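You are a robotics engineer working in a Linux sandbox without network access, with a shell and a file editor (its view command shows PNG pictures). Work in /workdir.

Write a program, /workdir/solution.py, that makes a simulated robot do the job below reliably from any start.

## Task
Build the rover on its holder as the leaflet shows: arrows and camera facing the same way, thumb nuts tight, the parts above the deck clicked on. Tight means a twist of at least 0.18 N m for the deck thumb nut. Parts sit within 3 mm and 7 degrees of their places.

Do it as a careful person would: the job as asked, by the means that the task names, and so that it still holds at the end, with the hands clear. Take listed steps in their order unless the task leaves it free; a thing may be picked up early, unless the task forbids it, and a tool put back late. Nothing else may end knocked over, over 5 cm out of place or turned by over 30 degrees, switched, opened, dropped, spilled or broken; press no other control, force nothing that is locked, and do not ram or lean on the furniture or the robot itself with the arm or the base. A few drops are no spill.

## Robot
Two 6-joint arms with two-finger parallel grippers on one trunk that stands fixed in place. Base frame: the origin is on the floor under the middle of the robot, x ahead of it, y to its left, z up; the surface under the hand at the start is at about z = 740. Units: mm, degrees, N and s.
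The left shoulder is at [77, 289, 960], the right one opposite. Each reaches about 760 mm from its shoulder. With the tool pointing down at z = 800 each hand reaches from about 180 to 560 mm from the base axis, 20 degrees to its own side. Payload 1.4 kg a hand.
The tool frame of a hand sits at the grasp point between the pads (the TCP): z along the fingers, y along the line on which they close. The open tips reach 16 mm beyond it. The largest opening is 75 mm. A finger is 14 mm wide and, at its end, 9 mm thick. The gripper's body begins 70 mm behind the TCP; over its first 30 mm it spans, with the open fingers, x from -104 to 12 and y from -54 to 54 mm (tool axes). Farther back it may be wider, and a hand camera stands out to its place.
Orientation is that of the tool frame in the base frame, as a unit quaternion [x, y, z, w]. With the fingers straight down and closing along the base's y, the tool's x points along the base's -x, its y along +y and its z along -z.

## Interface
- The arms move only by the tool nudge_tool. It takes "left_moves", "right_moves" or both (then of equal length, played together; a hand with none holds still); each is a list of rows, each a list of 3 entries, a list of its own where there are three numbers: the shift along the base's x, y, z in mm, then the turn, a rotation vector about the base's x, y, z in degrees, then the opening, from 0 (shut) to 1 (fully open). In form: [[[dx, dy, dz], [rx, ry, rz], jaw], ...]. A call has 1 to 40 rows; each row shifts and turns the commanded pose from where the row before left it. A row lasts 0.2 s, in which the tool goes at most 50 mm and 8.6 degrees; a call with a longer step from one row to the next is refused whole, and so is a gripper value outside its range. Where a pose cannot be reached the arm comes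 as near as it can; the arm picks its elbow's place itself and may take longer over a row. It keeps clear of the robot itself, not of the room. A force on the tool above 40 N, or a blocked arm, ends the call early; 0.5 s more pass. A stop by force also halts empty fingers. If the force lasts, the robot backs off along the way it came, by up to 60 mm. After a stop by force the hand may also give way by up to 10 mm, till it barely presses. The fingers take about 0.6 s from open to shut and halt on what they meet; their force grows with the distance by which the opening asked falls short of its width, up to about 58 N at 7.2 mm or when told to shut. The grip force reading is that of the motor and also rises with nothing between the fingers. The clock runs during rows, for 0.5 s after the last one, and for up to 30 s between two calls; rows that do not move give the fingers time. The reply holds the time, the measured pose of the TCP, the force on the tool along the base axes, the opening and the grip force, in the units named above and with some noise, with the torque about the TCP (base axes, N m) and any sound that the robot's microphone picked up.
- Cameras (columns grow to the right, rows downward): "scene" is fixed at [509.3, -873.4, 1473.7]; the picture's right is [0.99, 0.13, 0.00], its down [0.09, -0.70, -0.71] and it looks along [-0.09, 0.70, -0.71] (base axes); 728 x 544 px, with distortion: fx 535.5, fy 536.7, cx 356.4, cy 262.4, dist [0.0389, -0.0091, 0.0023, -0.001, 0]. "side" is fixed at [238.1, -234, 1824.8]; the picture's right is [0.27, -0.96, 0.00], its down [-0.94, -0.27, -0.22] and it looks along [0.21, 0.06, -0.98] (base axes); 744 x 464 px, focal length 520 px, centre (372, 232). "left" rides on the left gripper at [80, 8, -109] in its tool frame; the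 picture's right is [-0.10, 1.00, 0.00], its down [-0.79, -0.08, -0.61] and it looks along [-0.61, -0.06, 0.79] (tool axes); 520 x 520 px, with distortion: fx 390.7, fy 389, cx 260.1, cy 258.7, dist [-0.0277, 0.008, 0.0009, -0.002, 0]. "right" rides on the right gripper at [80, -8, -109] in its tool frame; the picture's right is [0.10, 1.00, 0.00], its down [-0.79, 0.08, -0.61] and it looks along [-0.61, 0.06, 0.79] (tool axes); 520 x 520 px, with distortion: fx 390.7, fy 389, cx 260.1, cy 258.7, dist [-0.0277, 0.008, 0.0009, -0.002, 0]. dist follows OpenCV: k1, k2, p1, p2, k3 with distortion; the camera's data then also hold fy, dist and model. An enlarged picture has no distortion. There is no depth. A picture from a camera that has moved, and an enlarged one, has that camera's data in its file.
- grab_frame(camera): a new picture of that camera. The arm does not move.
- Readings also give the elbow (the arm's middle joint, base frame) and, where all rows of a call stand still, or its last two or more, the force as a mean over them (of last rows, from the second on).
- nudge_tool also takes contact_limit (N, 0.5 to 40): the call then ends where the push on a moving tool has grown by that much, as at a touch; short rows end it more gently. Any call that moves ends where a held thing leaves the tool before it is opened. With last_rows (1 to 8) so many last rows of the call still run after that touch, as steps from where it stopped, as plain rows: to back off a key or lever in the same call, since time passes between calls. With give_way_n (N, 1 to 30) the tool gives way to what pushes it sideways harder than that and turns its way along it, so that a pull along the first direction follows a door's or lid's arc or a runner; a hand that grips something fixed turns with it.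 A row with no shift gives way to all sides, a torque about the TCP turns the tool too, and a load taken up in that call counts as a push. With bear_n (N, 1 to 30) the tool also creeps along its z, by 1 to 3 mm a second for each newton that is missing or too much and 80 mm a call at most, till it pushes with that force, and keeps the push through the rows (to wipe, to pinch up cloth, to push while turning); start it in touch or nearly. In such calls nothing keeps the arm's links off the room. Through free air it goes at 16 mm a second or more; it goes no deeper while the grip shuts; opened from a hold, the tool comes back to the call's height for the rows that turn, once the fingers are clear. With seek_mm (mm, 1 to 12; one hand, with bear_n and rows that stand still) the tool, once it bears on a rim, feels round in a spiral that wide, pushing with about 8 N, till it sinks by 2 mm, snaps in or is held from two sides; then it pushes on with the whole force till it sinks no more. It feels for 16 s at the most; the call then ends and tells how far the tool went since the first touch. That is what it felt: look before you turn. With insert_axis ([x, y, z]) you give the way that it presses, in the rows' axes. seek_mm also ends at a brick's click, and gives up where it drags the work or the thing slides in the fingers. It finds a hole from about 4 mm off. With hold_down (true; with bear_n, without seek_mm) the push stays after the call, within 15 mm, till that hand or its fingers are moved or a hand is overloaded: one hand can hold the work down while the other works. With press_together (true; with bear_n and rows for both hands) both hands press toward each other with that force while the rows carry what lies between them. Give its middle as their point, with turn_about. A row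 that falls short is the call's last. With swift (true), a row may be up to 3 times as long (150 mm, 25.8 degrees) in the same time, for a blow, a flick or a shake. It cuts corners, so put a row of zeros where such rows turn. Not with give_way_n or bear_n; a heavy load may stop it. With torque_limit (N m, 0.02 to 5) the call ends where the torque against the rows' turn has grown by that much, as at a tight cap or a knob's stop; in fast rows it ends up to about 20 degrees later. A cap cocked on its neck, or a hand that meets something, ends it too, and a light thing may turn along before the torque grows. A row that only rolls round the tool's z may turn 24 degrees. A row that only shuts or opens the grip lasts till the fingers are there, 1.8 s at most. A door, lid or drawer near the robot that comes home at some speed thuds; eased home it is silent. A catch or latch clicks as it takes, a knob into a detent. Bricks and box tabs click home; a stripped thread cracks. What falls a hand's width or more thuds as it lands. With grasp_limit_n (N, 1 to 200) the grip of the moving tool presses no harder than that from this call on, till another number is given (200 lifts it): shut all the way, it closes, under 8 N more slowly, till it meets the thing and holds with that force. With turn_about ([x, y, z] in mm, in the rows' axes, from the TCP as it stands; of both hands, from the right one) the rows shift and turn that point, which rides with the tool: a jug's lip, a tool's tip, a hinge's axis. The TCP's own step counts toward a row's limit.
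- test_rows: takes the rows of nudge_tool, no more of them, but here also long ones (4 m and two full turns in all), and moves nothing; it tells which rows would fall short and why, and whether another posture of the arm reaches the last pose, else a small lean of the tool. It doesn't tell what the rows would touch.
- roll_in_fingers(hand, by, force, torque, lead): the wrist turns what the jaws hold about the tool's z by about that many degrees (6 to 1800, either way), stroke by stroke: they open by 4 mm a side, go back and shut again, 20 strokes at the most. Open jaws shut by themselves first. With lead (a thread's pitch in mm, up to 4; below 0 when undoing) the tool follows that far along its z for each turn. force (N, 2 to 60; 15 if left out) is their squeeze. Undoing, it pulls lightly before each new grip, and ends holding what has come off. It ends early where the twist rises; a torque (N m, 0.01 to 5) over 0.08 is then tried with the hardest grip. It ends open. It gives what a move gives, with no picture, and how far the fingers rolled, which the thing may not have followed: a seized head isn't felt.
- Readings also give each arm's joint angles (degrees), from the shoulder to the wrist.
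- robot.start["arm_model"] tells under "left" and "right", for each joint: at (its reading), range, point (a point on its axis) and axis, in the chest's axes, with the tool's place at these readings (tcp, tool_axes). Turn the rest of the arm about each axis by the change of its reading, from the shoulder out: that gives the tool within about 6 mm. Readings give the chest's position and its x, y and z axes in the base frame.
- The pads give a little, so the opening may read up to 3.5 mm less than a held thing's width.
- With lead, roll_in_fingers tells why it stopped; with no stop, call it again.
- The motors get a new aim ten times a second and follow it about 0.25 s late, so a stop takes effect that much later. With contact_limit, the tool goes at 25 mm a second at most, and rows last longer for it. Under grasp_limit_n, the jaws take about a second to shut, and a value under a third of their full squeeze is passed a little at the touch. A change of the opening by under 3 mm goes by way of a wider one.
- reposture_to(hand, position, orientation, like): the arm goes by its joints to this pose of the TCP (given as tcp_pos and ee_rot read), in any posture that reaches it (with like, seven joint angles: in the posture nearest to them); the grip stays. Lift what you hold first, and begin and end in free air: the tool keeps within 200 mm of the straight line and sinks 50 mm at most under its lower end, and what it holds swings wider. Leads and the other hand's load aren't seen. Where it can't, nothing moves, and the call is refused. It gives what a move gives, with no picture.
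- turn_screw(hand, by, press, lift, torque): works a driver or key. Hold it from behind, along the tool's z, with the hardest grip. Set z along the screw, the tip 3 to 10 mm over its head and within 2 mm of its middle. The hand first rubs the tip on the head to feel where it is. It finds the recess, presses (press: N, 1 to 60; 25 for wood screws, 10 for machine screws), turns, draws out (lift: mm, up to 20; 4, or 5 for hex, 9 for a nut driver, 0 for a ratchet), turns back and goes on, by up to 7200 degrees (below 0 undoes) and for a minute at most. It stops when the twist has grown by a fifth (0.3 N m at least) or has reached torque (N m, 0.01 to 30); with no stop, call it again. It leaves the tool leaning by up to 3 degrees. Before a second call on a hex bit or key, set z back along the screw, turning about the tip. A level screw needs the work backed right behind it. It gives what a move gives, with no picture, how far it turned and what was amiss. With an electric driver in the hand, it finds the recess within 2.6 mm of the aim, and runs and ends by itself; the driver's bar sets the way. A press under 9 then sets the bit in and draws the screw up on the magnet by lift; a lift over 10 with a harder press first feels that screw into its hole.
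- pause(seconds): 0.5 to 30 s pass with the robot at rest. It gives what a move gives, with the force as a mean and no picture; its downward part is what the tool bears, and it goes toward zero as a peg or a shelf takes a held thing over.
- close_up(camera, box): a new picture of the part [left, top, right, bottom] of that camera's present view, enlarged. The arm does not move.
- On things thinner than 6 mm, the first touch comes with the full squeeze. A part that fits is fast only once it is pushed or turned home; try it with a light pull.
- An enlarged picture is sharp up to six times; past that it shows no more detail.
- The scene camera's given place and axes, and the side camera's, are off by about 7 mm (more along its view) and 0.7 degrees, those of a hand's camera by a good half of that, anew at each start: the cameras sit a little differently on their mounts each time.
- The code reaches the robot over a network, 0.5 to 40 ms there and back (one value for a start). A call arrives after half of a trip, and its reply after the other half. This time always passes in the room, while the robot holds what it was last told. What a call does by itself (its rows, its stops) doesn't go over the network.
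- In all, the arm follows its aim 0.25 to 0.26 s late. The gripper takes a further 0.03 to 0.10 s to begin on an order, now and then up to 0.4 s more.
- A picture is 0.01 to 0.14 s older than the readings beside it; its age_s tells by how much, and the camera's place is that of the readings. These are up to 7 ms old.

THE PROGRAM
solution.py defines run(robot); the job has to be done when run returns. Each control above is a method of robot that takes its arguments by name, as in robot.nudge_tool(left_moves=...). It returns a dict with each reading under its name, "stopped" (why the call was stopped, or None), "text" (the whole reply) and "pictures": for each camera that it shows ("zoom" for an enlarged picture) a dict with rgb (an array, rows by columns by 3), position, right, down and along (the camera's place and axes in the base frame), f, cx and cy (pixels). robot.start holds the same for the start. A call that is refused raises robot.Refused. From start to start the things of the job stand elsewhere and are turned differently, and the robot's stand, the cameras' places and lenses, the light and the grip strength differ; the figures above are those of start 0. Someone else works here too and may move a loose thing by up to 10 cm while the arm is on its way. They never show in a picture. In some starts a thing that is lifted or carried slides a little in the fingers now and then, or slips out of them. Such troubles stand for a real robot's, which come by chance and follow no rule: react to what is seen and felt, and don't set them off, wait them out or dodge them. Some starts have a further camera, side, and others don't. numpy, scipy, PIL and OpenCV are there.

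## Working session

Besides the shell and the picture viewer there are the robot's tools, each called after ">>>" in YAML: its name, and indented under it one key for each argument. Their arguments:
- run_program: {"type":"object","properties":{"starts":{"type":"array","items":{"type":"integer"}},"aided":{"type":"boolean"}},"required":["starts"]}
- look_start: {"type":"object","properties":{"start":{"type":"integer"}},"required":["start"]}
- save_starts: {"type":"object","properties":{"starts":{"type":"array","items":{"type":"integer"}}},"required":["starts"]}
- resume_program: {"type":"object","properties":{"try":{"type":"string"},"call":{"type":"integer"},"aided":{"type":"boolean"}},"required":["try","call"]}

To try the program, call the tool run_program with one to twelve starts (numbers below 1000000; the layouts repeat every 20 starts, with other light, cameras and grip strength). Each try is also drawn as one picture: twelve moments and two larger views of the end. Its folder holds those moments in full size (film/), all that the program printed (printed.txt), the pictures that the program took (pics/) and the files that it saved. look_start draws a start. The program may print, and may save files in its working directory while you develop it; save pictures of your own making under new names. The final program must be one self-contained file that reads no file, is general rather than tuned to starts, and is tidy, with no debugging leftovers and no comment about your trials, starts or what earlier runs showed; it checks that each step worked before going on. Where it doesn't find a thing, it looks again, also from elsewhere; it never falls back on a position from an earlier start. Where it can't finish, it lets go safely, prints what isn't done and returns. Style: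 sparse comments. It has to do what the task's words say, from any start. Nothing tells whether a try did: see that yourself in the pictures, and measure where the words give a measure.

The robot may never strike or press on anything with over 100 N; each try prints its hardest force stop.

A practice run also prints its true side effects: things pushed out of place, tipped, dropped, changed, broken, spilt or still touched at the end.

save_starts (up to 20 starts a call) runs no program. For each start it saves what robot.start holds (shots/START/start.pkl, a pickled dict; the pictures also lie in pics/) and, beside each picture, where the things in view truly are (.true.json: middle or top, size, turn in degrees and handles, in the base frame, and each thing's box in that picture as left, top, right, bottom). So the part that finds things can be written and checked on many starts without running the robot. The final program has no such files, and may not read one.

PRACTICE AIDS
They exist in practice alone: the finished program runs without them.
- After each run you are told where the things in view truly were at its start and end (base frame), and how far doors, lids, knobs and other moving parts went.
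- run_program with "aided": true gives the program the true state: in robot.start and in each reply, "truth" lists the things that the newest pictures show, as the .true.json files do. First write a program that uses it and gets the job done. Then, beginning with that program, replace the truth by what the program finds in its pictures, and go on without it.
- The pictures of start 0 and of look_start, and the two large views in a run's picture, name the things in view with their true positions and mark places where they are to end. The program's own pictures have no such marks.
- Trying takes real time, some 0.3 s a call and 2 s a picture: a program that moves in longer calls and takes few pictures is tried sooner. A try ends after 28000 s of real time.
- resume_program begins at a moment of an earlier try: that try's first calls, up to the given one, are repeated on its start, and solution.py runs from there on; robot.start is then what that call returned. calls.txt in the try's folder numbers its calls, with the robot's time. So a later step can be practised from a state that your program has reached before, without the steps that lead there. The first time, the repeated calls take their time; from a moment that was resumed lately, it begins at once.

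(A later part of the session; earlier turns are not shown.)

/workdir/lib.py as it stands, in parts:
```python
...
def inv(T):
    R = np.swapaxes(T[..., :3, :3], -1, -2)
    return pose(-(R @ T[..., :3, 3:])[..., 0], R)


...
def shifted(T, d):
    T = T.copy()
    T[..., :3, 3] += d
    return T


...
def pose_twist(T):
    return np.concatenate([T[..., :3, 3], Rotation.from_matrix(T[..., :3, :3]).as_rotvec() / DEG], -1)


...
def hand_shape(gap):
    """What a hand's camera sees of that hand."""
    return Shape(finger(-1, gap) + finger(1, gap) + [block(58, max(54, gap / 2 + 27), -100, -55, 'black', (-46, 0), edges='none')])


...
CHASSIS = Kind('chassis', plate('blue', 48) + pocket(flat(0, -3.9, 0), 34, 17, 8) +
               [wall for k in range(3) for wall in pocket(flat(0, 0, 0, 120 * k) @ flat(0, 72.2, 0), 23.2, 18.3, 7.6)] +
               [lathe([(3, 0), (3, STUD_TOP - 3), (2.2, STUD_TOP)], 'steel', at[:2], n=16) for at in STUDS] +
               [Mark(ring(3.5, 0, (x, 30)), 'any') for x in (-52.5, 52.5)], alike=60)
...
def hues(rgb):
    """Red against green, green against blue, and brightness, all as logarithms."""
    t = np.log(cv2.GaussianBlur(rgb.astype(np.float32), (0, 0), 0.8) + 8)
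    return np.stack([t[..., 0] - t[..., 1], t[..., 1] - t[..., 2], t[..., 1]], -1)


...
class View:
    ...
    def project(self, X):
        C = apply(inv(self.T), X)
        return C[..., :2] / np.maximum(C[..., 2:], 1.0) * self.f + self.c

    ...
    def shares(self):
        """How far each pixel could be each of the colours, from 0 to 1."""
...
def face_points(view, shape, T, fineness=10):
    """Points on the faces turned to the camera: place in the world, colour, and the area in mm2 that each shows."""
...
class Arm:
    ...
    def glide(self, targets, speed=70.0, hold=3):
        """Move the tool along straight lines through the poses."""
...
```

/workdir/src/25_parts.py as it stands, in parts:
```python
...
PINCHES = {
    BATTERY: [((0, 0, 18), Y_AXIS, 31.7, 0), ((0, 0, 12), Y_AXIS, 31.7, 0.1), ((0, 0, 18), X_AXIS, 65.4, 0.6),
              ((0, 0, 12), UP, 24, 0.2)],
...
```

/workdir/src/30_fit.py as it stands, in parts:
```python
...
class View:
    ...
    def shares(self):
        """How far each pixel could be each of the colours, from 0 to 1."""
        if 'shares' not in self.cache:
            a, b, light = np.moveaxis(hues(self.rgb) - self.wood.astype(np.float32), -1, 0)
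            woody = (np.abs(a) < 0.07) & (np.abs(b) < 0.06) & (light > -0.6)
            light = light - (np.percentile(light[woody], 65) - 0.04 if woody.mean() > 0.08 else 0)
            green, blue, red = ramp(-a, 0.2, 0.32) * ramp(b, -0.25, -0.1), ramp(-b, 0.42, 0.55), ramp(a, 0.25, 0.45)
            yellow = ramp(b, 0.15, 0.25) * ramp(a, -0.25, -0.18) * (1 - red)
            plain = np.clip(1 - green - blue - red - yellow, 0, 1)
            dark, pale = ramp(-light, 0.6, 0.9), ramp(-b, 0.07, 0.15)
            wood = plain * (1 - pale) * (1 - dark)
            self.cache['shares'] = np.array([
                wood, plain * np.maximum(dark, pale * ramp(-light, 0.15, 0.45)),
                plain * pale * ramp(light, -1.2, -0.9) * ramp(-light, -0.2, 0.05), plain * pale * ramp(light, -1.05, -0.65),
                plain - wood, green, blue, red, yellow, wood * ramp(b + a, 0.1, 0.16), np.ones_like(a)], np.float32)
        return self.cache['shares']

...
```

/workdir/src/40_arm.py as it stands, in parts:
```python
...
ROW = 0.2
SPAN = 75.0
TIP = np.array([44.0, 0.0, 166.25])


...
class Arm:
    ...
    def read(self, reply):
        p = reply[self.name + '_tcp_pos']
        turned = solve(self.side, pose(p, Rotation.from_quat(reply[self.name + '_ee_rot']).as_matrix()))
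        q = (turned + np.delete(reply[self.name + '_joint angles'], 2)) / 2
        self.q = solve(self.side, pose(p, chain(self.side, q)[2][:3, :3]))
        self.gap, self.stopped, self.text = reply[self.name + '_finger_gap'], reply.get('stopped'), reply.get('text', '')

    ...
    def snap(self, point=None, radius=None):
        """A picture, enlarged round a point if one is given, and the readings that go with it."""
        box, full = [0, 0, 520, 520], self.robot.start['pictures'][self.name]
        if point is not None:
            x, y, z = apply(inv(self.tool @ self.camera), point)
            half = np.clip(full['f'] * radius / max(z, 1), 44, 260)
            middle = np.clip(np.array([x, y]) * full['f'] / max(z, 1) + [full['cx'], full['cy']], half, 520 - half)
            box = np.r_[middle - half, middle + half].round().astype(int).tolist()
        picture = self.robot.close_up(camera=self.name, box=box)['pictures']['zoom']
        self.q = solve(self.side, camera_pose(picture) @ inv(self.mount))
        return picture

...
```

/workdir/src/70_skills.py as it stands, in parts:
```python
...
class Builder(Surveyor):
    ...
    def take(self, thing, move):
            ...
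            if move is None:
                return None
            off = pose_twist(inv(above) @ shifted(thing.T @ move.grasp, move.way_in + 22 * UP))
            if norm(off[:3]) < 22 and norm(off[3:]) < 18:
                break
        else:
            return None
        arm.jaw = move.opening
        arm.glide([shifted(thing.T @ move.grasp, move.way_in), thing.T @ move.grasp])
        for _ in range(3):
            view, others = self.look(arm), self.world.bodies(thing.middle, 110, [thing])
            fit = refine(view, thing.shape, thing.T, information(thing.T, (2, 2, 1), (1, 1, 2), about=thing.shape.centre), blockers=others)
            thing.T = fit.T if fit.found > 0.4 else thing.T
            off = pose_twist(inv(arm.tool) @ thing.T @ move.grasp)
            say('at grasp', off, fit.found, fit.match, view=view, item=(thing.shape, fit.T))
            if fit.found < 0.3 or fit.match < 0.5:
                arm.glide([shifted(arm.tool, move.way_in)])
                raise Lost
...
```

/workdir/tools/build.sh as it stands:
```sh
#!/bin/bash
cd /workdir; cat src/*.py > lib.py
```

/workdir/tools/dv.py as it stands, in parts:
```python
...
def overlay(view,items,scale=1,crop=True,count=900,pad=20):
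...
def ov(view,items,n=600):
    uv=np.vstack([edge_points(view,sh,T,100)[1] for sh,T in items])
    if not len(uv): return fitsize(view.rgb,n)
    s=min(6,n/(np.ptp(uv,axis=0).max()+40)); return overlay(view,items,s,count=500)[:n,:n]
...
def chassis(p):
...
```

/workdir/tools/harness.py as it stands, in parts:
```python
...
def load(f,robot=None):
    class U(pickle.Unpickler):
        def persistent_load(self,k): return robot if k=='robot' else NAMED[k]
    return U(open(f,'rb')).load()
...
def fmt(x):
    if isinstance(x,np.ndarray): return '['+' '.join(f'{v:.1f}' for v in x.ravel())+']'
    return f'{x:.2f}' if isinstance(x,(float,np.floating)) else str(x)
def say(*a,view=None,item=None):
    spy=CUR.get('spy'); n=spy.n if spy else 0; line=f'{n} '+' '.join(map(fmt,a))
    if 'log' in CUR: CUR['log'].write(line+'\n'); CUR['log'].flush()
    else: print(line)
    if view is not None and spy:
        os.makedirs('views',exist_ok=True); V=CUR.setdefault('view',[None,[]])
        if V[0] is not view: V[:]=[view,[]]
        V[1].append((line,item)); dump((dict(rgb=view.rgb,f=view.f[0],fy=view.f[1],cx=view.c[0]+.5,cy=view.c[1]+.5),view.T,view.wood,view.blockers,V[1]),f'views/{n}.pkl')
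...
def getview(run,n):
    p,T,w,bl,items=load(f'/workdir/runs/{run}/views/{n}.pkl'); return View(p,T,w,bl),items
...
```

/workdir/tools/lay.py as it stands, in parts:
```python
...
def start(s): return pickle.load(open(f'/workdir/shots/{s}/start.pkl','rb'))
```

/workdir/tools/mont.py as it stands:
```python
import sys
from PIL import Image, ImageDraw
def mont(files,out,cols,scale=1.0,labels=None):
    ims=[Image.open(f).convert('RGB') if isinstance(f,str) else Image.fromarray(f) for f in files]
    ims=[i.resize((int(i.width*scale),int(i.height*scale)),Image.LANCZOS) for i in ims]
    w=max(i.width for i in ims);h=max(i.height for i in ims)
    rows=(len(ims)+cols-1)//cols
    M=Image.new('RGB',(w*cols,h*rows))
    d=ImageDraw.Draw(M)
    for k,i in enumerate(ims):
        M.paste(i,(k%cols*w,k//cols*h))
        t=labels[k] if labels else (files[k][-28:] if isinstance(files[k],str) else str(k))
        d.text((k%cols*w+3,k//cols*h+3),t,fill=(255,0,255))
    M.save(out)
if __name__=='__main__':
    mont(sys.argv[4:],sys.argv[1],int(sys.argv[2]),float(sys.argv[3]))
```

>>> resume_program:
  try: "017_start1"
  call: 54

```text
start 1: the program ran to its end; ended at 121 s after 2 calls; force stops 0; side effects: none; picture: runs/019_start1/film.png
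truly, at the start (base frame, mm): wheel drive middle [471.0, 313.0, 762.0], turned 142.0 degrees; wheel drive middle [505.0, 175.0, 762.0], turned -18.0 degrees; wheel drive middle [625.0, 325.0, 762.0], turned 27.0 degrees; battery pack middle [402.0, 150.0, 752.0], turned -96.0 degrees; deck spacer middle [381.0, 301.0, 760.0], turned 57.0 degrees; deck spacer middle [321.0, -143.0, 760.0], turned 103.0 degrees; deck spacer middle [456.0, 93.0, 760.0], turned -100.0 degrees; rover deck middle [425.0, -425.0, 754.0], turned -84.0 degrees; deck thumb nut middle [512.0, 20.0, 747.0], turned -69.0 degrees; deck thumb nut middle [339.0, 24.0, 747.0], turned -2.0 degrees; deck thumb nut middle [697.0, -167.0, 747.0], turned -17.0 degrees; driver board middle [614.0, -277.0, 749.0], turned 63.0 degrees; camera mast middle [605.0, -375.0, 787.0], turned -7.0 degrees; mast camera middle [726.0, -422.0, 763.0], turned -168.0 degrees; stop button middle [532.0, -590.0, 755.0], turned 27.0 degrees; rover chassis middle [450.0, -130.0, 793.0], turned -90.0 degrees
truly, at the end (base frame, mm): wheel drive middle [471.0, 313.0, 762.0], turned 142.0 degrees; wheel drive middle [505.0, 175.0, 762.0], turned -18.0 degrees; wheel drive middle [625.0, 325.0, 762.0], turned 27.0 degrees; battery pack middle [402.0, 150.0, 752.0], turned -96.0 degrees; deck spacer middle [381.0, 301.0, 760.0], turned 57.0 degrees; deck spacer middle [321.0, -143.0, 760.0], turned 103.0 degrees; deck spacer middle [456.0, 93.0, 760.0], turned -100.0 degrees; rover deck middle [425.0, -425.0, 754.0], turned -84.0 degrees; deck thumb nut middle [512.0, 20.0, 747.0], turned -69.0 degrees; deck thumb nut middle [339.0, 24.0, 747.0], turned -2.0 degrees; deck thumb nut middle [697.0, -167.0, 747.0], turned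 -17.0 degrees; driver board middle [614.0, -277.0, 749.0], turned 63.0 degrees; camera mast middle [605.0, -375.0, 787.0], turned -7.0 degrees; mast camera middle [726.0, -422.0, 763.0], turned -168.0 degrees; stop button middle [532.0, -590.0, 755.0], turned 27.0 degrees; wheel rest middle [614.0, 140.0, 750.0], turned -90.0 degrees
    ~~~~~~~~~~~^^^^^^^^^^^^
  File "/workdir/lib.py", line 1562, in locate
    view = self.look(arm)
  File "/workdir/lib.py", line 1550, in look
    return Shot(arm, point, radius).view()
           ~~~~^^^^^^^^^^^^^^^^^^^^
  File "/workdir/lib.py", line 1426, in __init__
    self.arm, self.picture = arm, arm.snap(point, radius)
                                  ~~~~~~~~^^^^^^^^^^^^^^^
  File "/workdir/lib.py", line 951, in snap
    box, full = [0, 0, 520, 520], self.robot.start['pictures'][self.name]
                                  ~~~~~~~~~~~~~~~~~~~~~~~~~~~~^^^^^^^^^^^
KeyError: 'right'

calls 56 cpu 3
```

```bash
cd /workdir; cat runs/019_start1/say.txt | cut -c1-170 | head -150
```

```text
54 == battery [400.5 154.4 750.3] right seat 0 1.07 7.49 7.50
```

```bash
cd /workdir && python3 - <<'E'
s=open('/workdir/src/40_arm.py').read()
s=s.replace('''        box, full = [0, 0, 520, 520], self.robot.start['pictures'][self.name]
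        if point is not None:
''','''        box = [0, 0, 520, 520]
        if point is not None:
''').replace("full['f'] * radius","FOCAL * radius").replace("* full['f'] / max(z, 1) + [full['cx'], full['cy']]","* FOCAL / max(z, 1) + 260").replace("SPAN = 75.0\n","SPAN = 75.0\nFOCAL = 390.0\n")
open('/workdir/src/40_arm.py','w').write(s)
E
tools/build.sh
```

```text
(no output)
```

>>> resume_program:
  try: "017_start1"
  call: 54

```text
start 1: the program ran to its end; ended at 128 s after 8 calls; force stops 0; side effects: none; picture: runs/020_start1/film.png
truly, at the start (base frame, mm): wheel drive middle [471.0, 313.0, 762.0], turned 142.0 degrees; wheel drive middle [505.0, 175.0, 762.0], turned -18.0 degrees; wheel drive middle [625.0, 325.0, 762.0], turned 27.0 degrees; battery pack middle [402.0, 150.0, 752.0], turned -96.0 degrees; deck spacer middle [381.0, 301.0, 760.0], turned 57.0 degrees; deck spacer middle [321.0, -143.0, 760.0], turned 103.0 degrees; deck spacer middle [456.0, 93.0, 760.0], turned -100.0 degrees; rover deck middle [425.0, -425.0, 754.0], turned -84.0 degrees; deck thumb nut middle [512.0, 20.0, 747.0], turned -69.0 degrees; deck thumb nut middle [339.0, 24.0, 747.0], turned -2.0 degrees; deck thumb nut middle [697.0, -167.0, 747.0], turned -17.0 degrees; driver board middle [614.0, -277.0, 749.0], turned 63.0 degrees; camera mast middle [605.0, -375.0, 787.0], turned -7.0 degrees; mast camera middle [726.0, -422.0, 763.0], turned -168.0 degrees; stop button middle [532.0, -590.0, 755.0], turned 27.0 degrees; rover chassis middle [450.0, -130.0, 793.0], turned -90.0 degrees
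truly, at the end (base frame, mm): wheel drive middle [471.0, 313.0, 762.0], turned 142.0 degrees; wheel drive middle [505.0, 175.0, 762.0], turned -18.0 degrees; wheel drive middle [625.0, 325.0, 762.0], turned 27.0 degrees; battery pack middle [397.0, 141.0, 752.0], turned -96.0 degrees; deck spacer middle [381.0, 301.0, 760.0], turned 57.0 degrees; deck spacer middle [321.0, -143.0, 760.0], turned 103.0 degrees; deck spacer middle [456.0, 93.0, 760.0], turned -100.0 degrees; rover deck middle [425.0, -425.0, 754.0], turned -84.0 degrees; deck thumb nut middle [512.0, 20.0, 747.0], turned -69.0 degrees; deck thumb nut middle [339.0, 24.0, 747.0], turned -2.0 degrees; deck thumb nut middle [697.0, -167.0, 747.0], turned -17.0 degrees; driver board middle [614.0, -277.0, 749.0], turned 63.0 degrees; camera mast middle [605.0, -375.0, 787.0], turned -7.0 degrees; mast camera middle [726.0, -422.0, 763.0], turned -168.0 degrees; stop button middle [532.0, -590.0, 755.0], turned 27.0 degrees; wheel rest middle [614.0, 140.0, 750.0], turned -90.0 degrees
Traceback (most recent call last):
  File "solution.py", line 6, in run
    for step in STEPS[:4]: job.carry_out(step)
                           ~~~~~~~~~~~~~^^^^^^
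  File "/workdir/lib.py", line 1729, in carry_out
    move = self.take(thing, move)
  File "/workdir/lib.py", line 1601, in take
    raise Lost
lib.Lost

calls 62 cpu 4
```

```bash
cd /workdir; cat runs/020_start1/say.txt | cut -c1-170 | head -120
```

```text
54 == battery [400.5 154.4 750.3] right seat 0 1.07 7.49 7.50
57 refit spacer [2.6 2.9 0.2 -0.5 1.0 1.6] 0.71 0.56 1.00
57 refit battery [5.6 -2.6 2.8 -0.2 -0.5 -0.1] 0.87 0.88 1.00
59 at grasp [-14.4 14.6 9.4 -2.0 -2.8 -0.6] 0.43 0.65
61 at grasp [-10.2 9.1 13.3 -2.2 -2.2 -0.5] 0.19 0.37
```

```bash
cd /workdir && cat > tools/show.py <<'E'
from harness import *
from dv import ov,mont,overlay
run=sys.argv[1]; ims=[]; lab=[]; size=int(os.environ.get('S',520))
for n in sys.argv[2:]:
    v,items=getview(run,n); it=[i for _,i in items if i]
    ims.append(ov(v,it[:1] if os.environ.get('Z') else it,size) if it else v.rgb); lab.append(items[0][0][:60])
mont(ims,'v/a.png',min(len(ims),1600//size),labels=lab)
E
cat > /tmp/t.py <<'E'
from harness import *
for n,k,kw,r in load('runs/020_start1/calls.pkl'):
    if k=='nudge_tool':
        h=[x for x in kw if 'moves' in x][0]; a=h[:-6]; R=np.array([x[0]+x[1] for x in kw[h]])
        print(n,a,len(R),R.sum(0),r[a+'_tcp_pos'],r[a+'_contact_force'],r[a+'_finger_gap'],r['time'])
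E
./py /tmp/t.py; ./py tools/show.py 020_start1 57 59 61
```

```text
55 left 21 [-112.73  601.1    37.34   28.97   -0.91  -57.75] [272.5, 448.6, 979.9] [2.8, 1.0, 0.8] 75.2 114.1
56 right 30 [ 114.85  608.81 -158.33   -8.73   -1.82  173.35] [391.8, 166.7, 822.4] [-1.3, -0.9, 0.4] 74.9 120.7
58 right 10 [  3.73   7.78 -53.     1.38  -8.5   -2.27] [405.9, 179.7, 789.2] [1.1, 6.0, 5.2] 74.8 123.8
60 right 6 [ 0.32  5.03 22.46  3.13 -0.77 -0.2 ] [400.8, 175.6, 793.5] [0.1, -0.1, 1.0] 74.9 125.7
62 right 7 [ 8.72  7.37 64.31  1.98 -3.22  0.31] [401.5, 174.9, 834.2] [-0.4, 0.2, -1.6] 74.9 127.8
```

View /workdir/v/a.png

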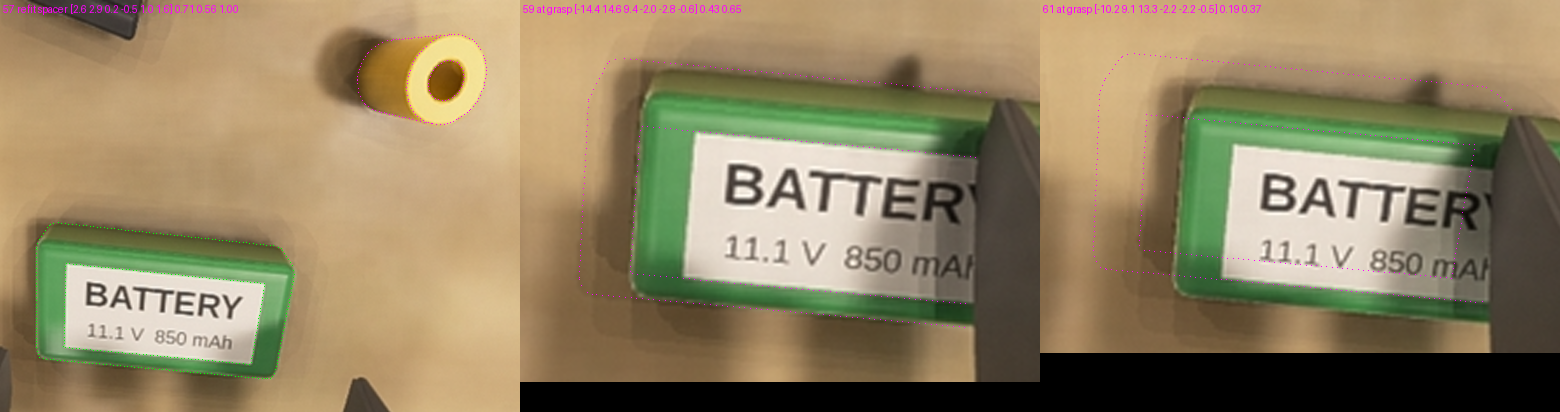

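```bash
cd /workdir && python3 - <<'E'
s=open('/workdir/src/70_skills.py').read()
s=s.replace('''        arm.glide([shifted(thing.T @ move.grasp, move.way_in), thing.T @ move.grasp])
''','''        arm.glide([shifted(thing.T @ move.grasp, move.way_in)], 50)
        say('hover', pose_twist(inv(arm.tool) @ shifted(thing.T @ move.grasp, move.way_in)))
        arm.glide([shifted(thing.T @ move.grasp, share * move.way_in) for share in (0.7, 0)], 40)
''')
open('/workdir/src/70_skills.py','w').write(s)
E
sed -i 's/((0, 0, 18), X_AXIS, 65.4, 0.6)/((0, 0, 18), X_AXIS, 65.4, 1.5)/' src/25_parts.py
cat > /tmp/t.py <<'E'
from harness import *
v,items=getview('020_start1',57); sh,T=items[0][1]
X,c,a=face_points(v,sh,T); uv=v.project(X).round().astype(int); H=hues(v.rgb)-v.wood
for i in range(0,len(X),len(X)//14): print(X[i,2].round(),v.rgb[uv[i,1],uv[i,0]],H[uv[i,1],uv[i,0]],v.shares()[[0,7,8],uv[i,1],uv[i,0]])
print(v.wood,v.rgb[100,100],H[100,100],H[200,260])
E
./py /tmp/t.py
```

```text
744.0 [139 101  44] [ 0.13  0.42 -0.53] [0. 0. 1.]
739.0 [83 59 25] [ 0.12  0.36 -0.96] [0. 0. 1.]
772.0 [191 140  55] [ 0.12  0.53 -0.2 ] [0. 0. 1.]
758.0 [159 114  37] [ 0.14  0.65 -0.4 ] [0. 0. 1.]
741.0 [122  90  44] [ 0.11  0.28 -0.6 ] [0. 0. 1.]
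756.0 [150 111  48] [ 0.11  0.43 -0.43] [0. 0. 1.]
755.0 [141 104  42] [ 0.11  0.47 -0.48] [0. 0. 1.]
742.0 [107  80  40] [ 0.08  0.24 -0.68] [0.09 0.   0.9 ]
757.0 [179 145  97] [ 0.02  0.05 -0.15] [1. 0. 0.]
755.0 [160 114  41] [ 0.15  0.6  -0.4 ] [0. 0. 1.]
778.0 [247 228 148] [-0.09  0.09  0.26] [1. 0. 0.]
778.0 [250 226 142] [-0.07  0.12  0.23] [1. 0. 0.]
778.0 [243 226 149] [-0.1   0.06  0.25] [1. 0. 0.]
751.0 [141 102  38] [ 0.13  0.54 -0.5 ] [0. 0. 1.]
771.0 [161 115  37] [ 0.14  0.68 -0.38] [0. 0. 1.]
[0.17 0.33 5.2 ] [187 153 106] [ 0.01  0.01 -0.12] [-0.13 -0.28  0.24]
```

```bash
cd /workdir && sed -i 's/yellow = ramp(b, 0.15, 0.25) \* ramp(a, -0.25, -0.18) \* (1 - red)/yellow = ramp(b - 2 * a.clip(max=0), 0.15, 0.25) * ramp(b, -0.08, 0) * ramp(a, -0.25, -0.18) * (1 - red)/' src/30_fit.py && tools/build.sh
```

```text
(no output)
```

>>> resume_program:
  try: "017_start1"
  call: 54

```text
start 1: the program ran to its end; ended at 385 s after 174 calls; force stops 1, the hardest at 41 N; side effects: rv pod2 is still touched; picture: runs/021_start1/film.png
truly, at the start (base frame, mm): wheel drive middle [471.0, 313.0, 762.0], turned 142.0 degrees; wheel drive middle [505.0, 175.0, 762.0], turned -18.0 degrees; wheel drive middle [625.0, 325.0, 762.0], turned 27.0 degrees; battery pack middle [402.0, 150.0, 752.0], turned -96.0 degrees; deck spacer middle [381.0, 301.0, 760.0], turned 57.0 degrees; deck spacer middle [321.0, -143.0, 760.0], turned 103.0 degrees; deck spacer middle [456.0, 93.0, 760.0], turned -100.0 degrees; rover deck middle [425.0, -425.0, 754.0], turned -84.0 degrees; deck thumb nut middle [512.0, 20.0, 747.0], turned -69.0 degrees; deck thumb nut middle [339.0, 24.0, 747.0], turned -2.0 degrees; deck thumb nut middle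 [697.0, -167.0, 747.0], turned -17.0 degrees; driver board middle [614.0, -277.0, 749.0], turned 63.0 degrees; camera mast middle [605.0, -375.0, 787.0], turned -7.0 degrees; mast camera middle [726.0, -422.0, 763.0], turned -168.0 degrees; stop button middle [532.0, -590.0, 755.0], turned 27.0 degrees; rover chassis middle [450.0, -130.0, 793.0], turned -90.0 degrees
truly, at the end (base frame, mm): wheel drive middle [404.0, -58.0, 782.0], turned 120.0 degrees; wheel drive middle [541.0, -121.0, 782.0], turned 0.0 degrees; wheel drive middle [415.0, -210.0, 791.0], turned -120.0 degrees; battery pack middle [450.0, -130.0, 782.0], turned -90.0 degrees; deck spacer middle [381.0, 301.0, 760.0], turned 57.0 degrees; deck spacer middle [321.0, -143.0, 760.0], turned 103.0 degrees; deck spacer middle [456.0, 93.0, 760.0], turned -100.0 degrees; rover deck middle [425.0, -425.0, 754.0], turned -84.0 degrees; deck thumb nut middle [512.0, 20.0, 747.0], turned -69.0 degrees; deck thumb nut middle [339.0, 24.0, 747.0], turned -2.0 degrees; deck thumb nut middle [697.0, -167.0, 747.0], turned -17.0 degrees; driver board middle [614.0, -277.0, 749.0], turned 63.0 degrees; camera mast middle [605.0, -375.0, 787.0], turned -7.0 degrees; mast camera middle [726.0, -422.0, 763.0], turned -168.0 degrees; stop button middle [532.0, -590.0, 755.0], turned 27.0 degrees; rover chassis middle [450.0, -130.0, 793.0], turned -90.0 degrees
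Traceback (most recent call last):
  File "solution.py", line 6, in run
    for step in STEPS[:4]: job.carry_out(step)
                           ~~~~~~~~~~~~~^^^^^^
  File "/workdir/lib.py", line 1736, in carry_out
    raise Unfinished('no')
lib.Unfinished: no

calls 228 cpu 29
```

```bash
cd /workdir; cat runs/021_start1/say.txt | cut -c1-170 | head -90
```

```text
54 == battery [400.5 154.4 750.3] right seat 0 1.13 22.54 22.50
57 refit wheel drive [2.3 -4.1 6.9 -1.0 -1.8 -0.4] 0.75 0.88 0.84
57 refit battery [1.6 2.0 0.7 0.2 0.3 0.0] 0.93 0.97 1.00
58 hover [-3.3 1.7 -1.1 -0.3 -0.2 -0.0]
60 at grasp [-0.1 1.6 3.4 -0.7 0.0 -0.2] 0.93 0.94
62 at grasp [2.3 1.9 3.7 -0.5 0.3 0.0] 0.93 0.94
64 at grasp [-1.3 -0.5 0.1 0.1 -0.0 -0.0] 0.92 0.93
65 closed 30.70 31.70
68 hold [-0.3 -0.0 -1.9 0.2 0.4 -0.3] 0.85 0.89 0.99
68 base [2.0 1.5 1.5 -0.0 -0.1 -0.2] 0.44 0.60 part [-8.4 0.6 25.2 0.1 0.7 0.3]
70 hold [-0.3 -0.0 -2.0 -0.0 0.1 -0.3] 0.94 0.87 0.99
70 base [1.2 1.6 1.8 -0.2 0.0 -0.1] 0.41 0.56 part [-1.3 2.8 9.2 1.0 0.1 -0.0]
71    at [0.4 -0.4 0.6 -0.2 -0.2 0.0] 
72    at [0.3 -1.1 -0.3 -0.3 -0.1 -0.2] 
73 hold [-0.2 -0.1 -2.1 -0.4 0.2 -0.0] 0.91 0.88 0.95
73 base [2.3 0.6 1.1 0.1 0.3 0.1] 0.54 0.58 part [-0.8 0.4 0.9 -0.1 -0.3 -0.4]
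76 == wheel drive [475.9 312.3 759.6] left seat 1 0.43 12.68 7.50
79 refit spacer [-0.5 -0.1 -1.3 0.3 1.0 1.6] 0.73 0.70 1.00
79 refit wheel drive [1.5 0.0 2.2 -0.1 -0.1 0.2] 0.88 0.95 1.00
80 hover [-0.7 -1.4 -1.1 -0.1 0.0 0.2]
82 at grasp [-2.0 -0.0 -3.0 -0.1 -0.2 0.2] 0.88 0.98
84 at grasp [1.6 -2.8 1.2 0.3 0.4 0.3] 0.90 0.97
86 at grasp [-0.8 0.2 -1.2 -0.1 -0.3 0.1] 0.88 0.98
87 closed 43.80 44.80
90 hold [-0.7 0.1 -1.4 -0.3 -0.2 -0.1] 0.83 0.97 0.98
90 base [-0.2 -0.3 -0.2 -0.1 0.0 0.2] 0.66 0.32 part [-6.4 1.5 21.6 0.8 0.2 -0.3]
92 hold [-0.6 0.1 -1.8 -0.3 -0.5 -0.1] 0.83 0.97 0.98
92 base [-1.0 -0.5 0.7 0.0 0.1 0.0] 0.69 0.28 part [-1.9 3.8 7.8 0.5 0.1 0.2]
93    at [-0.4 2.4 7.3 0.3 -0.3 0.3] 
94 hold [-0.6 0.1 -1.8 -0.4 -0.5 -0.1] 0.83 0.97 0.98
94 base [-0.8 -0.5 0.5 -0.1 0.1 0.0] 0.64 0.29 part [-1.2 1.9 7.7 0.4 -0.3 0.3]
97 hold [-0.6 0.1 -1.8 -0.4 -0.5 -0.1] 0.83 0.97 0.98
97 base [0.1 -0.3 0.8 -0.0 0.1 0.1] 0.67 0.28 part [0.3 1.5 7.8 0.4 0.1 0.0]
98    at [1.9 2.2 7.4 0.3 0.0 0.1] 
99 hold [-0.6 0.1 -1.8 -0.4 -0.5 -0.1] 0.84 0.97 0.98
99 base [0.6 -0.2 0.4 0.0 0.1 0.1] 0.67 0.27 part [0.5 1.5 7.7 0.3 0.1 0.1]
102 hold [-0.6 0.1 -1.8 -0.4 -0.5 -0.1] 0.84 0.97 0.98
102 base [0.0 -0.0 0.2 0.1 0.1 0.1] 0.65 0.27 part [0.3 2.3 8.9 0.5 0.1 0.1]
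103    at [1.6 0.4 1.4 -0.1 -0.1 0.1] 
104    at [1.8 0.7 0.9 -0.0 -0.2 0.0] 
105 hold [-0.6 0.1 -1.9 -0.3 -0.5 -0.1] 0.83 0.96 0.98
105 base [0.6 0.2 -0.1 0.0 0.2 -0.0] 0.64 0.28 part [0.6 -0.0 0.8 -0.0 -0.1 0.2]
108 == wheel drive [502.6 174.0 761.5] left seat None 1.55 11.24 11.84
110 refit wheel rest [-3.5 -4.5 -2.2 -0.5 -0.1 -0.2] 0.72 0.95 0.75
110 refit wheel drive [0.8 4.1 -1.8 -0.1 1.7 -0.0] 0.85 0.86 1.00
111 hover [-0.5 0.6 0.0 0.2 -0.2 -0.2]
113 at grasp [2.1 -2.2 0.9 1.3 -0.1 4.0] 0.84 0.78
115 at grasp [2.0 -3.3 0.9 0.6 -0.2 2.3] 0.84 0.78
117 at grasp [0.3 -2.8 -1.4 0.4 -0.1 2.3] 0.85 0.78
119 closed 45.10 44.80
122 hold [-0.6 -0.6 -1.0 -0.3 -1.0 3.5] 0.77 0.79 0.80
123 down [-1.1 0.5 0.8 0.2 0.3 -0.2]
126 == wheel drive [408.1 202.2 762.0] right seat 0 0.76 26.95 7.50
129 refit wheel drive [-2.6 0.3 0.4 -0.4 -0.5 -2.0] 0.85 0.83 1.00
130 hover [-5.4 2.5 -5.4 -0.3 -0.4 0.2]
132 at grasp [-0.4 -0.5 0.9 0.1 -0.2 0.3] 0.84 0.79
133 closed 44.80 44.80
136 hold [-4.3 0.1 2.3 0.5 20.9 -1.0] 0.93 0.85 0.87
136 base [0.0 0.0 0.0 0.0 0.0 0.0] 0.13 0.34 part [2.6 -10.0 22.3 -22.7 -0.9 0.8]
138 hold [-19.5 0.4 0.5 0.9 47.3 -0.2] 0.44 0.84 0.77
138 base [-1.9 2.2 1.9 0.1 0.1 -0.2] 0.67 0.31 part [2.6 -3.6 21.4 -27.1 -0.1 -0.6]
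139 nudge_tool STOP stopped in row 25 (right hand): the force on the tool passed its limit at 41 N (the readings are from after the stop); the commanded pose is now the m
139    at [-11.5 6.3 54.2 0.4 0.8 3.8] 
140 hold [-19.0 0.2 -1.5 0.8 47.5 -0.7] 0.32 0.74 0.90
140 base [-3.0 1.3 1.0 0.2 0.2 -0.1] 0.82 0.15 part [-10.6 7.3 55.0 0.4 0.7 3.7]
143 hold [-4.4 0.1 2.2 0.4 21.1 -0.9] 0.77 0.50 0.87
143 base [-3.5 2.2 1.8 -0.1 0.0 0.0] 0.31 0.16 part [-9.1 11.1 34.9 26.7 1.3 3.7]
144    at [-5.3 2.5 6.2 0.5 0.5 0.4] 
145 hold [-4.0 -0.1 1.2 0.3 22.1 -1.1] 0.72 0.48 0.87
145 base [-2.5 1.8 0.5 0.1 -0.1 -0.2] 0.75 0.25 part [-6.2 0.9 8.3 -0.9 0.7 0.8]
148 hold [-4.2 0.0 1.5 0.3 22.0 -0.9] 0.70 0.48 0.87
148 base [-0.8 2.1 1.1 0.1 -0.0 -0.3] 0.73 0.25 part [-1.9 -3.2 8.2 -1.3 -0.1 0.2]
149    at [-4.8 1.6 7.6 0.6 0.6 0.3] 
150 hold [-4.1 0.0 1.5 0.4 21.9 -1.0] 0.74 0.48 0.87
150 base [-2.6 1.2 0.4 0.1 -0.1 -0.2] 0.77 0.24 part [-3.7 1.6 8.4 0.6 0.5 0.3]
153 hold [-4.2 0.0 1.6 0.1 22.1 -0.9] 0.70 0.47 0.87
153 base [-1.6 1.8 1.3 0.1 0.0 -0.2] 0.70 0.25 part [2.6 -2.8 8.2 -1.0 -0.0 -0.3]
154    at [2.3 0.1 6.8 -0.1 -0.4 -0.0] 
155 hold [-4.3 0.1 1.7 0.2 22.0 -0.9] 0.72 0.47 0.87
155 base [-1.5 2.2 0.5 0.1 0.1 -0.2] 0.75 0.24 part [1.8 -0.5 7.7 -0.1 -0.5 -0.1]
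158 hold [-4.3 0.1 1.7 0.2 22.1 -0.8] 0.70 0.47 0.87
158 base [-2.4 1.8 1.0 0.1 0.0 -0.1] 0.74 0.25 part [0.4 -3.4 8.2 -1.1 -0.2 -0.0]
159    at [-0.3 -0.2 1.1 0.1 0.1 0.0] 
160    at [-0.4 0.1 0.2 0.2 0.2 -0.1] 
161 hold [-4.8 0.1 2.1 0.3 22.4 -0.8] 0.78 0.50 0.81
161 base [-2.3 2.0 0.2 0.1 0.1 -0.2] 0.78 0.23 part [-0.5 0.0 1.1 -0.1 0.2 -0.1]
164 == wheel drive [631.2 319.5 761.5] left seat None 1.52 19.92 19.34
167 refit wheel drive [1.2 0.2 -2.1 -1.1 0.2 -0.1] 0.90 0.90 1.00
168 hover [-7.0 -0.6 -14.2 0.5 -1.7 -0.3]
170 at grasp [-2.0 -4.2 -7.2 1.1 -1.1 2.1] 0.89 0.77
```

```bash
cd /workdir && S=400 ./py tools/show.py 021_start1 70 92 117 122 132 136 138 158; sed -n '90,140p' runs/021_start1/say.txt | cut -c1-150 | grep -v "^[0-9]* hold" | head -24
```

```text
170 at grasp [-2.0 -4.2 -7.2 1.1 -1.1 2.1] 0.89 0.77
172 at grasp [-1.6 -2.5 -7.1 0.1 -1.4 0.2] 0.88 0.77
174 at grasp [-4.4 -3.1 -9.3 0.4 -1.3 0.1] 0.88 0.79
176 closed 45.50 44.80
180 down [0.1 6.0 -2.5 1.3 -0.1 0.2]
183 == wheel drive [390.3 176.7 762.2] right seat 2 0.47 13.12 7.50
186 refit wheel drive [0.0 -7.0 1.4 -1.4 0.1 -2.0] 0.88 0.95 1.00
187 hover [0.4 4.2 -7.4 -1.6 -0.8 -0.6]
189 at grasp [5.4 -2.2 -12.6 -0.1 -0.0 -0.3] 0.84 0.97
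191 at grasp [4.6 -1.3 -10.0 -0.2 0.0 0.1] 0.84 0.97
193 at grasp [4.7 -2.1 -9.6 0.1 0.1 0.4] 0.84 0.97
195 closed 44.30 44.80
198 base [0.9 -3.0 0.3 -0.0 0.1 -0.2] 0.64 0.28 part [1.4 3.2 16.9 0.7 -0.4 -0.4]
200 base [1.1 -3.0 -0.1 -0.1 0.2 -0.1] 0.63 0.28 part [-1.8 -0.5 9.6 -0.0 0.1 -0.0]
201    at [-3.1 0.5 8.3 0.2 0.4 -0.3] 
202 base [0.2 -2.3 -0.9 -0.0 0.2 -0.2] 0.62 0.28 part [-1.8 -0.6 9.4 0.1 0.4 -0.1]
205 base [0.5 -2.3 0.0 0.0 0.2 -0.2] 0.64 0.28 part [2.3 -0.3 9.3 0.4 -0.2 0.2]
206    at [2.0 -0.3 7.7 0.6 -0.0 0.2] 
207 base [0.6 -2.5 -1.0 0.1 0.2 -0.2] 0.63 0.28 part [2.3 -0.3 9.0 0.5 -0.1 0.2]
210 base [-0.0 -1.9 0.0 0.0 0.2 -0.3] 0.64 0.28 part [2.3 2.1 9.4 0.8 -0.5 0.4]
211    at [2.0 2.1 7.5 1.0 -0.0 0.3] 
212 base [-0.3 -1.9 -1.1 0.0 0.2 -0.3] 0.63 0.28 part [2.3 2.0 8.9 0.9 -0.1 0.3]
215 base [0.1 -1.9 -0.2 0.1 0.2 -0.3] 0.61 0.28 part [0.3 -0.7 9.6 0.2 -0.2 0.2]
216    at [-0.3 -0.7 8.1 0.2 0.1 -0.0] 
```

View /workdir/v/a.png

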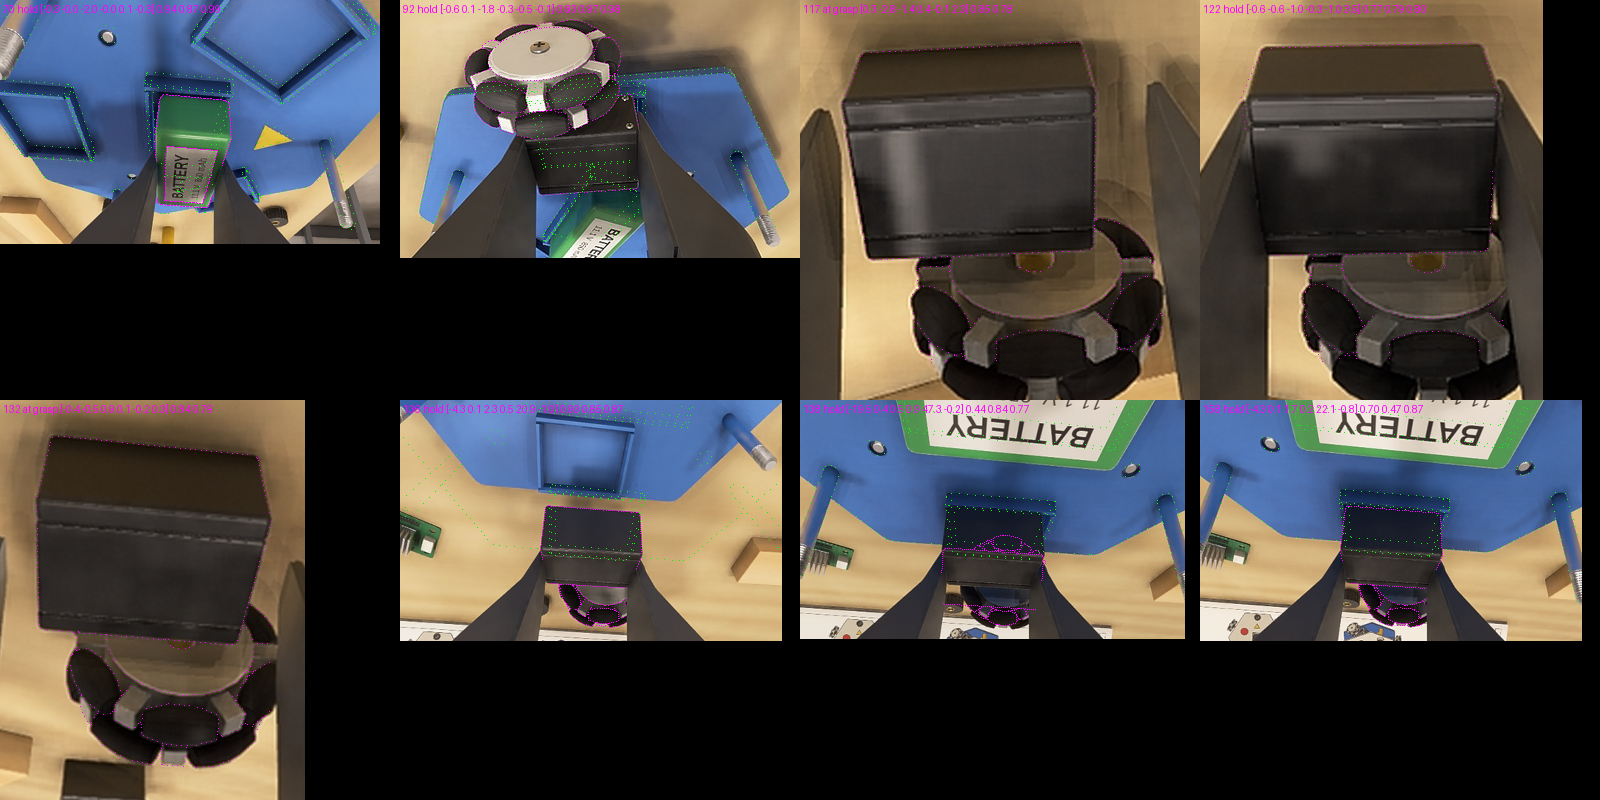

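```bash
cd /workdir && cat > tools/calls.py <<'E'
from harness import *
for n,k,kw,r in load(f'runs/{sys.argv[1]}/calls.pkl'):
    if int(sys.argv[2])<=n<=int(sys.argv[3]) and k!='close_up':
        h=[x for x in kw if 'moves' in x]; a=h[0][:-6] if h else kw.get('hand'); R=np.array([x[0]+x[1] for x in kw[h[0]]]) if h else np.zeros((0,6))
        print(n,k[:5],a[0],len(R),fmt(R.sum(0)),r[a+'_tcp_pos'],np.delete(r[a+'_joint angles'],2),r[a+'_contact_force'],r[a+'_finger_gap'],r['time'])
        if len(sys.argv)>4: print(r['text'][:int(sys.argv[4])])
E
./py tools/calls.py 021_start1 127 139; ./py tools/calls.py 021_start1 165 177; cat > /tmp/t.py <<'E'
from harness import *
from dv import *
v,items=getview('021_start1',136); job=load('runs/021_start1/ck126.pkl')
print(v.T, items[1][1][1], job.chassis.T)
for n in (76,108,126,164,183): print(n,[a.sag for a in load(f'runs/021_start1/ck{n}.pkl').arms])
mont([overlay(v,[(CHASSIS.shape,job.chassis.T),(hand_shape(45),v.blockers[0][1])],crop=False),getview('021_start1',138)[0].rgb],'v/a.png',2)
E
./py /tmp/t.py
```

```text
127 nudge l 14 [-124.5 271.0 167.2 -1.1 11.3 -33.2] [272.9, 449.8, 979.5] [-30.4   5.1  99.3  75.2  89.7 -30.4] [-0.7, -1.2, -1.9] 62.3 223.8
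128 nudge r 25 [126.9 649.9 -138.6 10.5 -26.1 35.3] [386.7, 198.3, 850.6] [57.6 66.3 34.2 50.3 99.  23. ] [-3.2, -5.3, -0.7] 71.8 229.4
130 nudge r 7 [3.1 -6.4 -24.9 -1.2 1.4 -2.9] [390.3, 196.1, 818.7] [57.3 69.3 35.1 47.9 99.7 25.2] [1.0, 1.9, 1.2] 61.8 231.6
131 nudge r 9 [-9.8 1.4 -49.3 -0.4 1.0 0.9] [388.3, 201.2, 787.4] [57.6 70.5 40.  41.1 99.6 25.6] [1.0, 0.7, 1.0] 61.8 234.0
133 nudge r 1 [0.0 0.0 0.0 0.0 0.0 0.0] [389.0, 201.1, 787.4] [57.6 70.5 40.1 41.  99.7 25.6] [1.1, 0.0, 3.1] 44.8 235.6
134 nudge r 4 [3.8 2.0 48.2 0.6 -0.7 0.1] [390.3, 200.4, 825.8] [57.4 69.2 34.  48.2 99.6 25.5] [-2.0, -4.8, -0.8] 44.8 237.0
135 nudge r 21 [140.6 -319.2 20.5 -7.3 15.4 -31.0] [525.8, -126.1, 820.5] [18.7 60.8 48.6 61.9 89.9 19.7] [5.6, 1.8, -2.0] 44.1 242.1
137 nudge r 14 [-12.5 -0.7 -34.6 -0.3 -18.8 -1.4] [522.6, -124.5, 813.3] [21.5 39.8 92.4 18.  97.8 21.7] [1.6, 0.1, 6.3] 44.1 246.1
139 nudge r 28 [-9.3 0.7 -22.6 -0.0 -26.7 0.1] [522.7, -113.0, 851.2] [ 25.9  27.8 121.1 -26.2 105.9  15.8] [-0.7, -0.7, 8.7] 44.1 252.7
165 nudge r 17 [-265.9 -326.5 119.4 -5.5 34.1 0.0] [266.8, -448.4, 971.7] [-30.4   4.4 102.   73.8  90.3 -30.7] [2.4, -0.5, 1.1] 61.9 295.2
166 nudge l 15 [337.3 -140.0 -162.8 6.2 -19.1 23.4] [610.5, 309.8, 825.3] [-0.3 66.9 36.  59.1 98.2 22.6] [-2.9, 0.7, 0.1] 72.4 298.8
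168 nudge l 6 [-7.0 -0.4 -33.1 0.3 3.1 -1.4] [606.5, 309.5, 792.2] [-0.2 70.4 36.4 57.6 98.1 22.1] [1.9, 0.0, 0.6] 62.2 300.8
169 nudge l 9 [-1.0 3.2 -37.2 -0.0 -0.1 0.4] [608.3, 312.9, 761.8] [-0.5 71.3 41.6 50.6 98.5 22. ] [0.1, 0.8, 1.9] 62.2 303.2
171 nudge l 5 [11.4 -8.4 26.7 -1.1 -3.3 -3.1] [610.3, 308.6, 763.4] [-0.2 71.2 41.5 50.2 97.5 20.2] [5.0, -0.2, 0.3] 62.2 304.9
173 nudge l 5 [0.5 1.5 0.8 1.4 -0.4 1.0] [608.4, 308.6, 760.4] [-0.1 70.5 43.7 48.7 97.9 20.3] [3.6, 0.6, -1.0] 62.2 306.6
175 nudge l 5 [0.6 0.3 0.7 -0.1 -0.3 -0.0] [608.9, 308.8, 761.6] [-0.1 69.8 44.9 47.7 98.  20.3] [0.4, -0.7, -0.8] 62.2 308.3
176 nudge l 1 [0.0 0.0 0.0 0.0 0.0 0.0] [609.8, 308.9, 764.1] [-0.1 69.5 44.8 47.8 98.  20.3] [6.3, 0.1, -1.2] 45.5 309.8
177 nudge l 4 [1.4 3.9 41.2 -0.8 -0.1 0.4] [606.7, 310.9, 791.3] [-0.3 69.  39.6 54.9 97.9 20.3] [-0.1, 0.1, -3.3] 45.5 311.2
[[  -0.04    0.73    0.68  426.02]
 [   1.      0.04    0.02 -138.51]
 [  -0.01    0.68   -0.73  919.15]
 [   0.      0.      0.      1.  ]] [[  -0.05    1.      0.    439.78]
 [  -1.     -0.05    0.   -131.03]
 [   0.     -0.      1.    767.63]
 [   0.      0.      0.      1.  ]] [[  -0.05    1.      0.    441.57]
 [  -1.     -0.05    0.   -130.57]
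 [   0.      0.      1.    768.  ]
 [   0.      0.      0.      1.  ]]
76 [array([ 0.09,  0.08, -0.35, -0.04, -0.05,  0.09]), array([-0.03,  0.  , -0.43,  0.06,  0.03, -0.09])]
108 [array([-0.07, -0.  , -0.69,  0.28,  0.05, -0.06]), array([ 0.02,  0.03, -0.3 , -0.01, -0.02, -0.1 ])]
126 [array([ 0.02,  0.07, -0.26, -0.05, -0.05,  0.01]), array([ 0.02,  0.03, -0.3 , -0.01, -0.02, -0.1 ])]
164 [array([ 0.12,  0.04, -0.11, -0.1 ,  0.02,  0.11]), array([-0.07,  0.25, -0.46, -0.12, -0.01, -0.1 ])]
183 [array([ 0.2 , -0.71,  0.59, -0.43,  0.4 ,  0.11]), array([ 0.03,  0.4 , -0.61,  0.03, -0.08,  0.05])]
```

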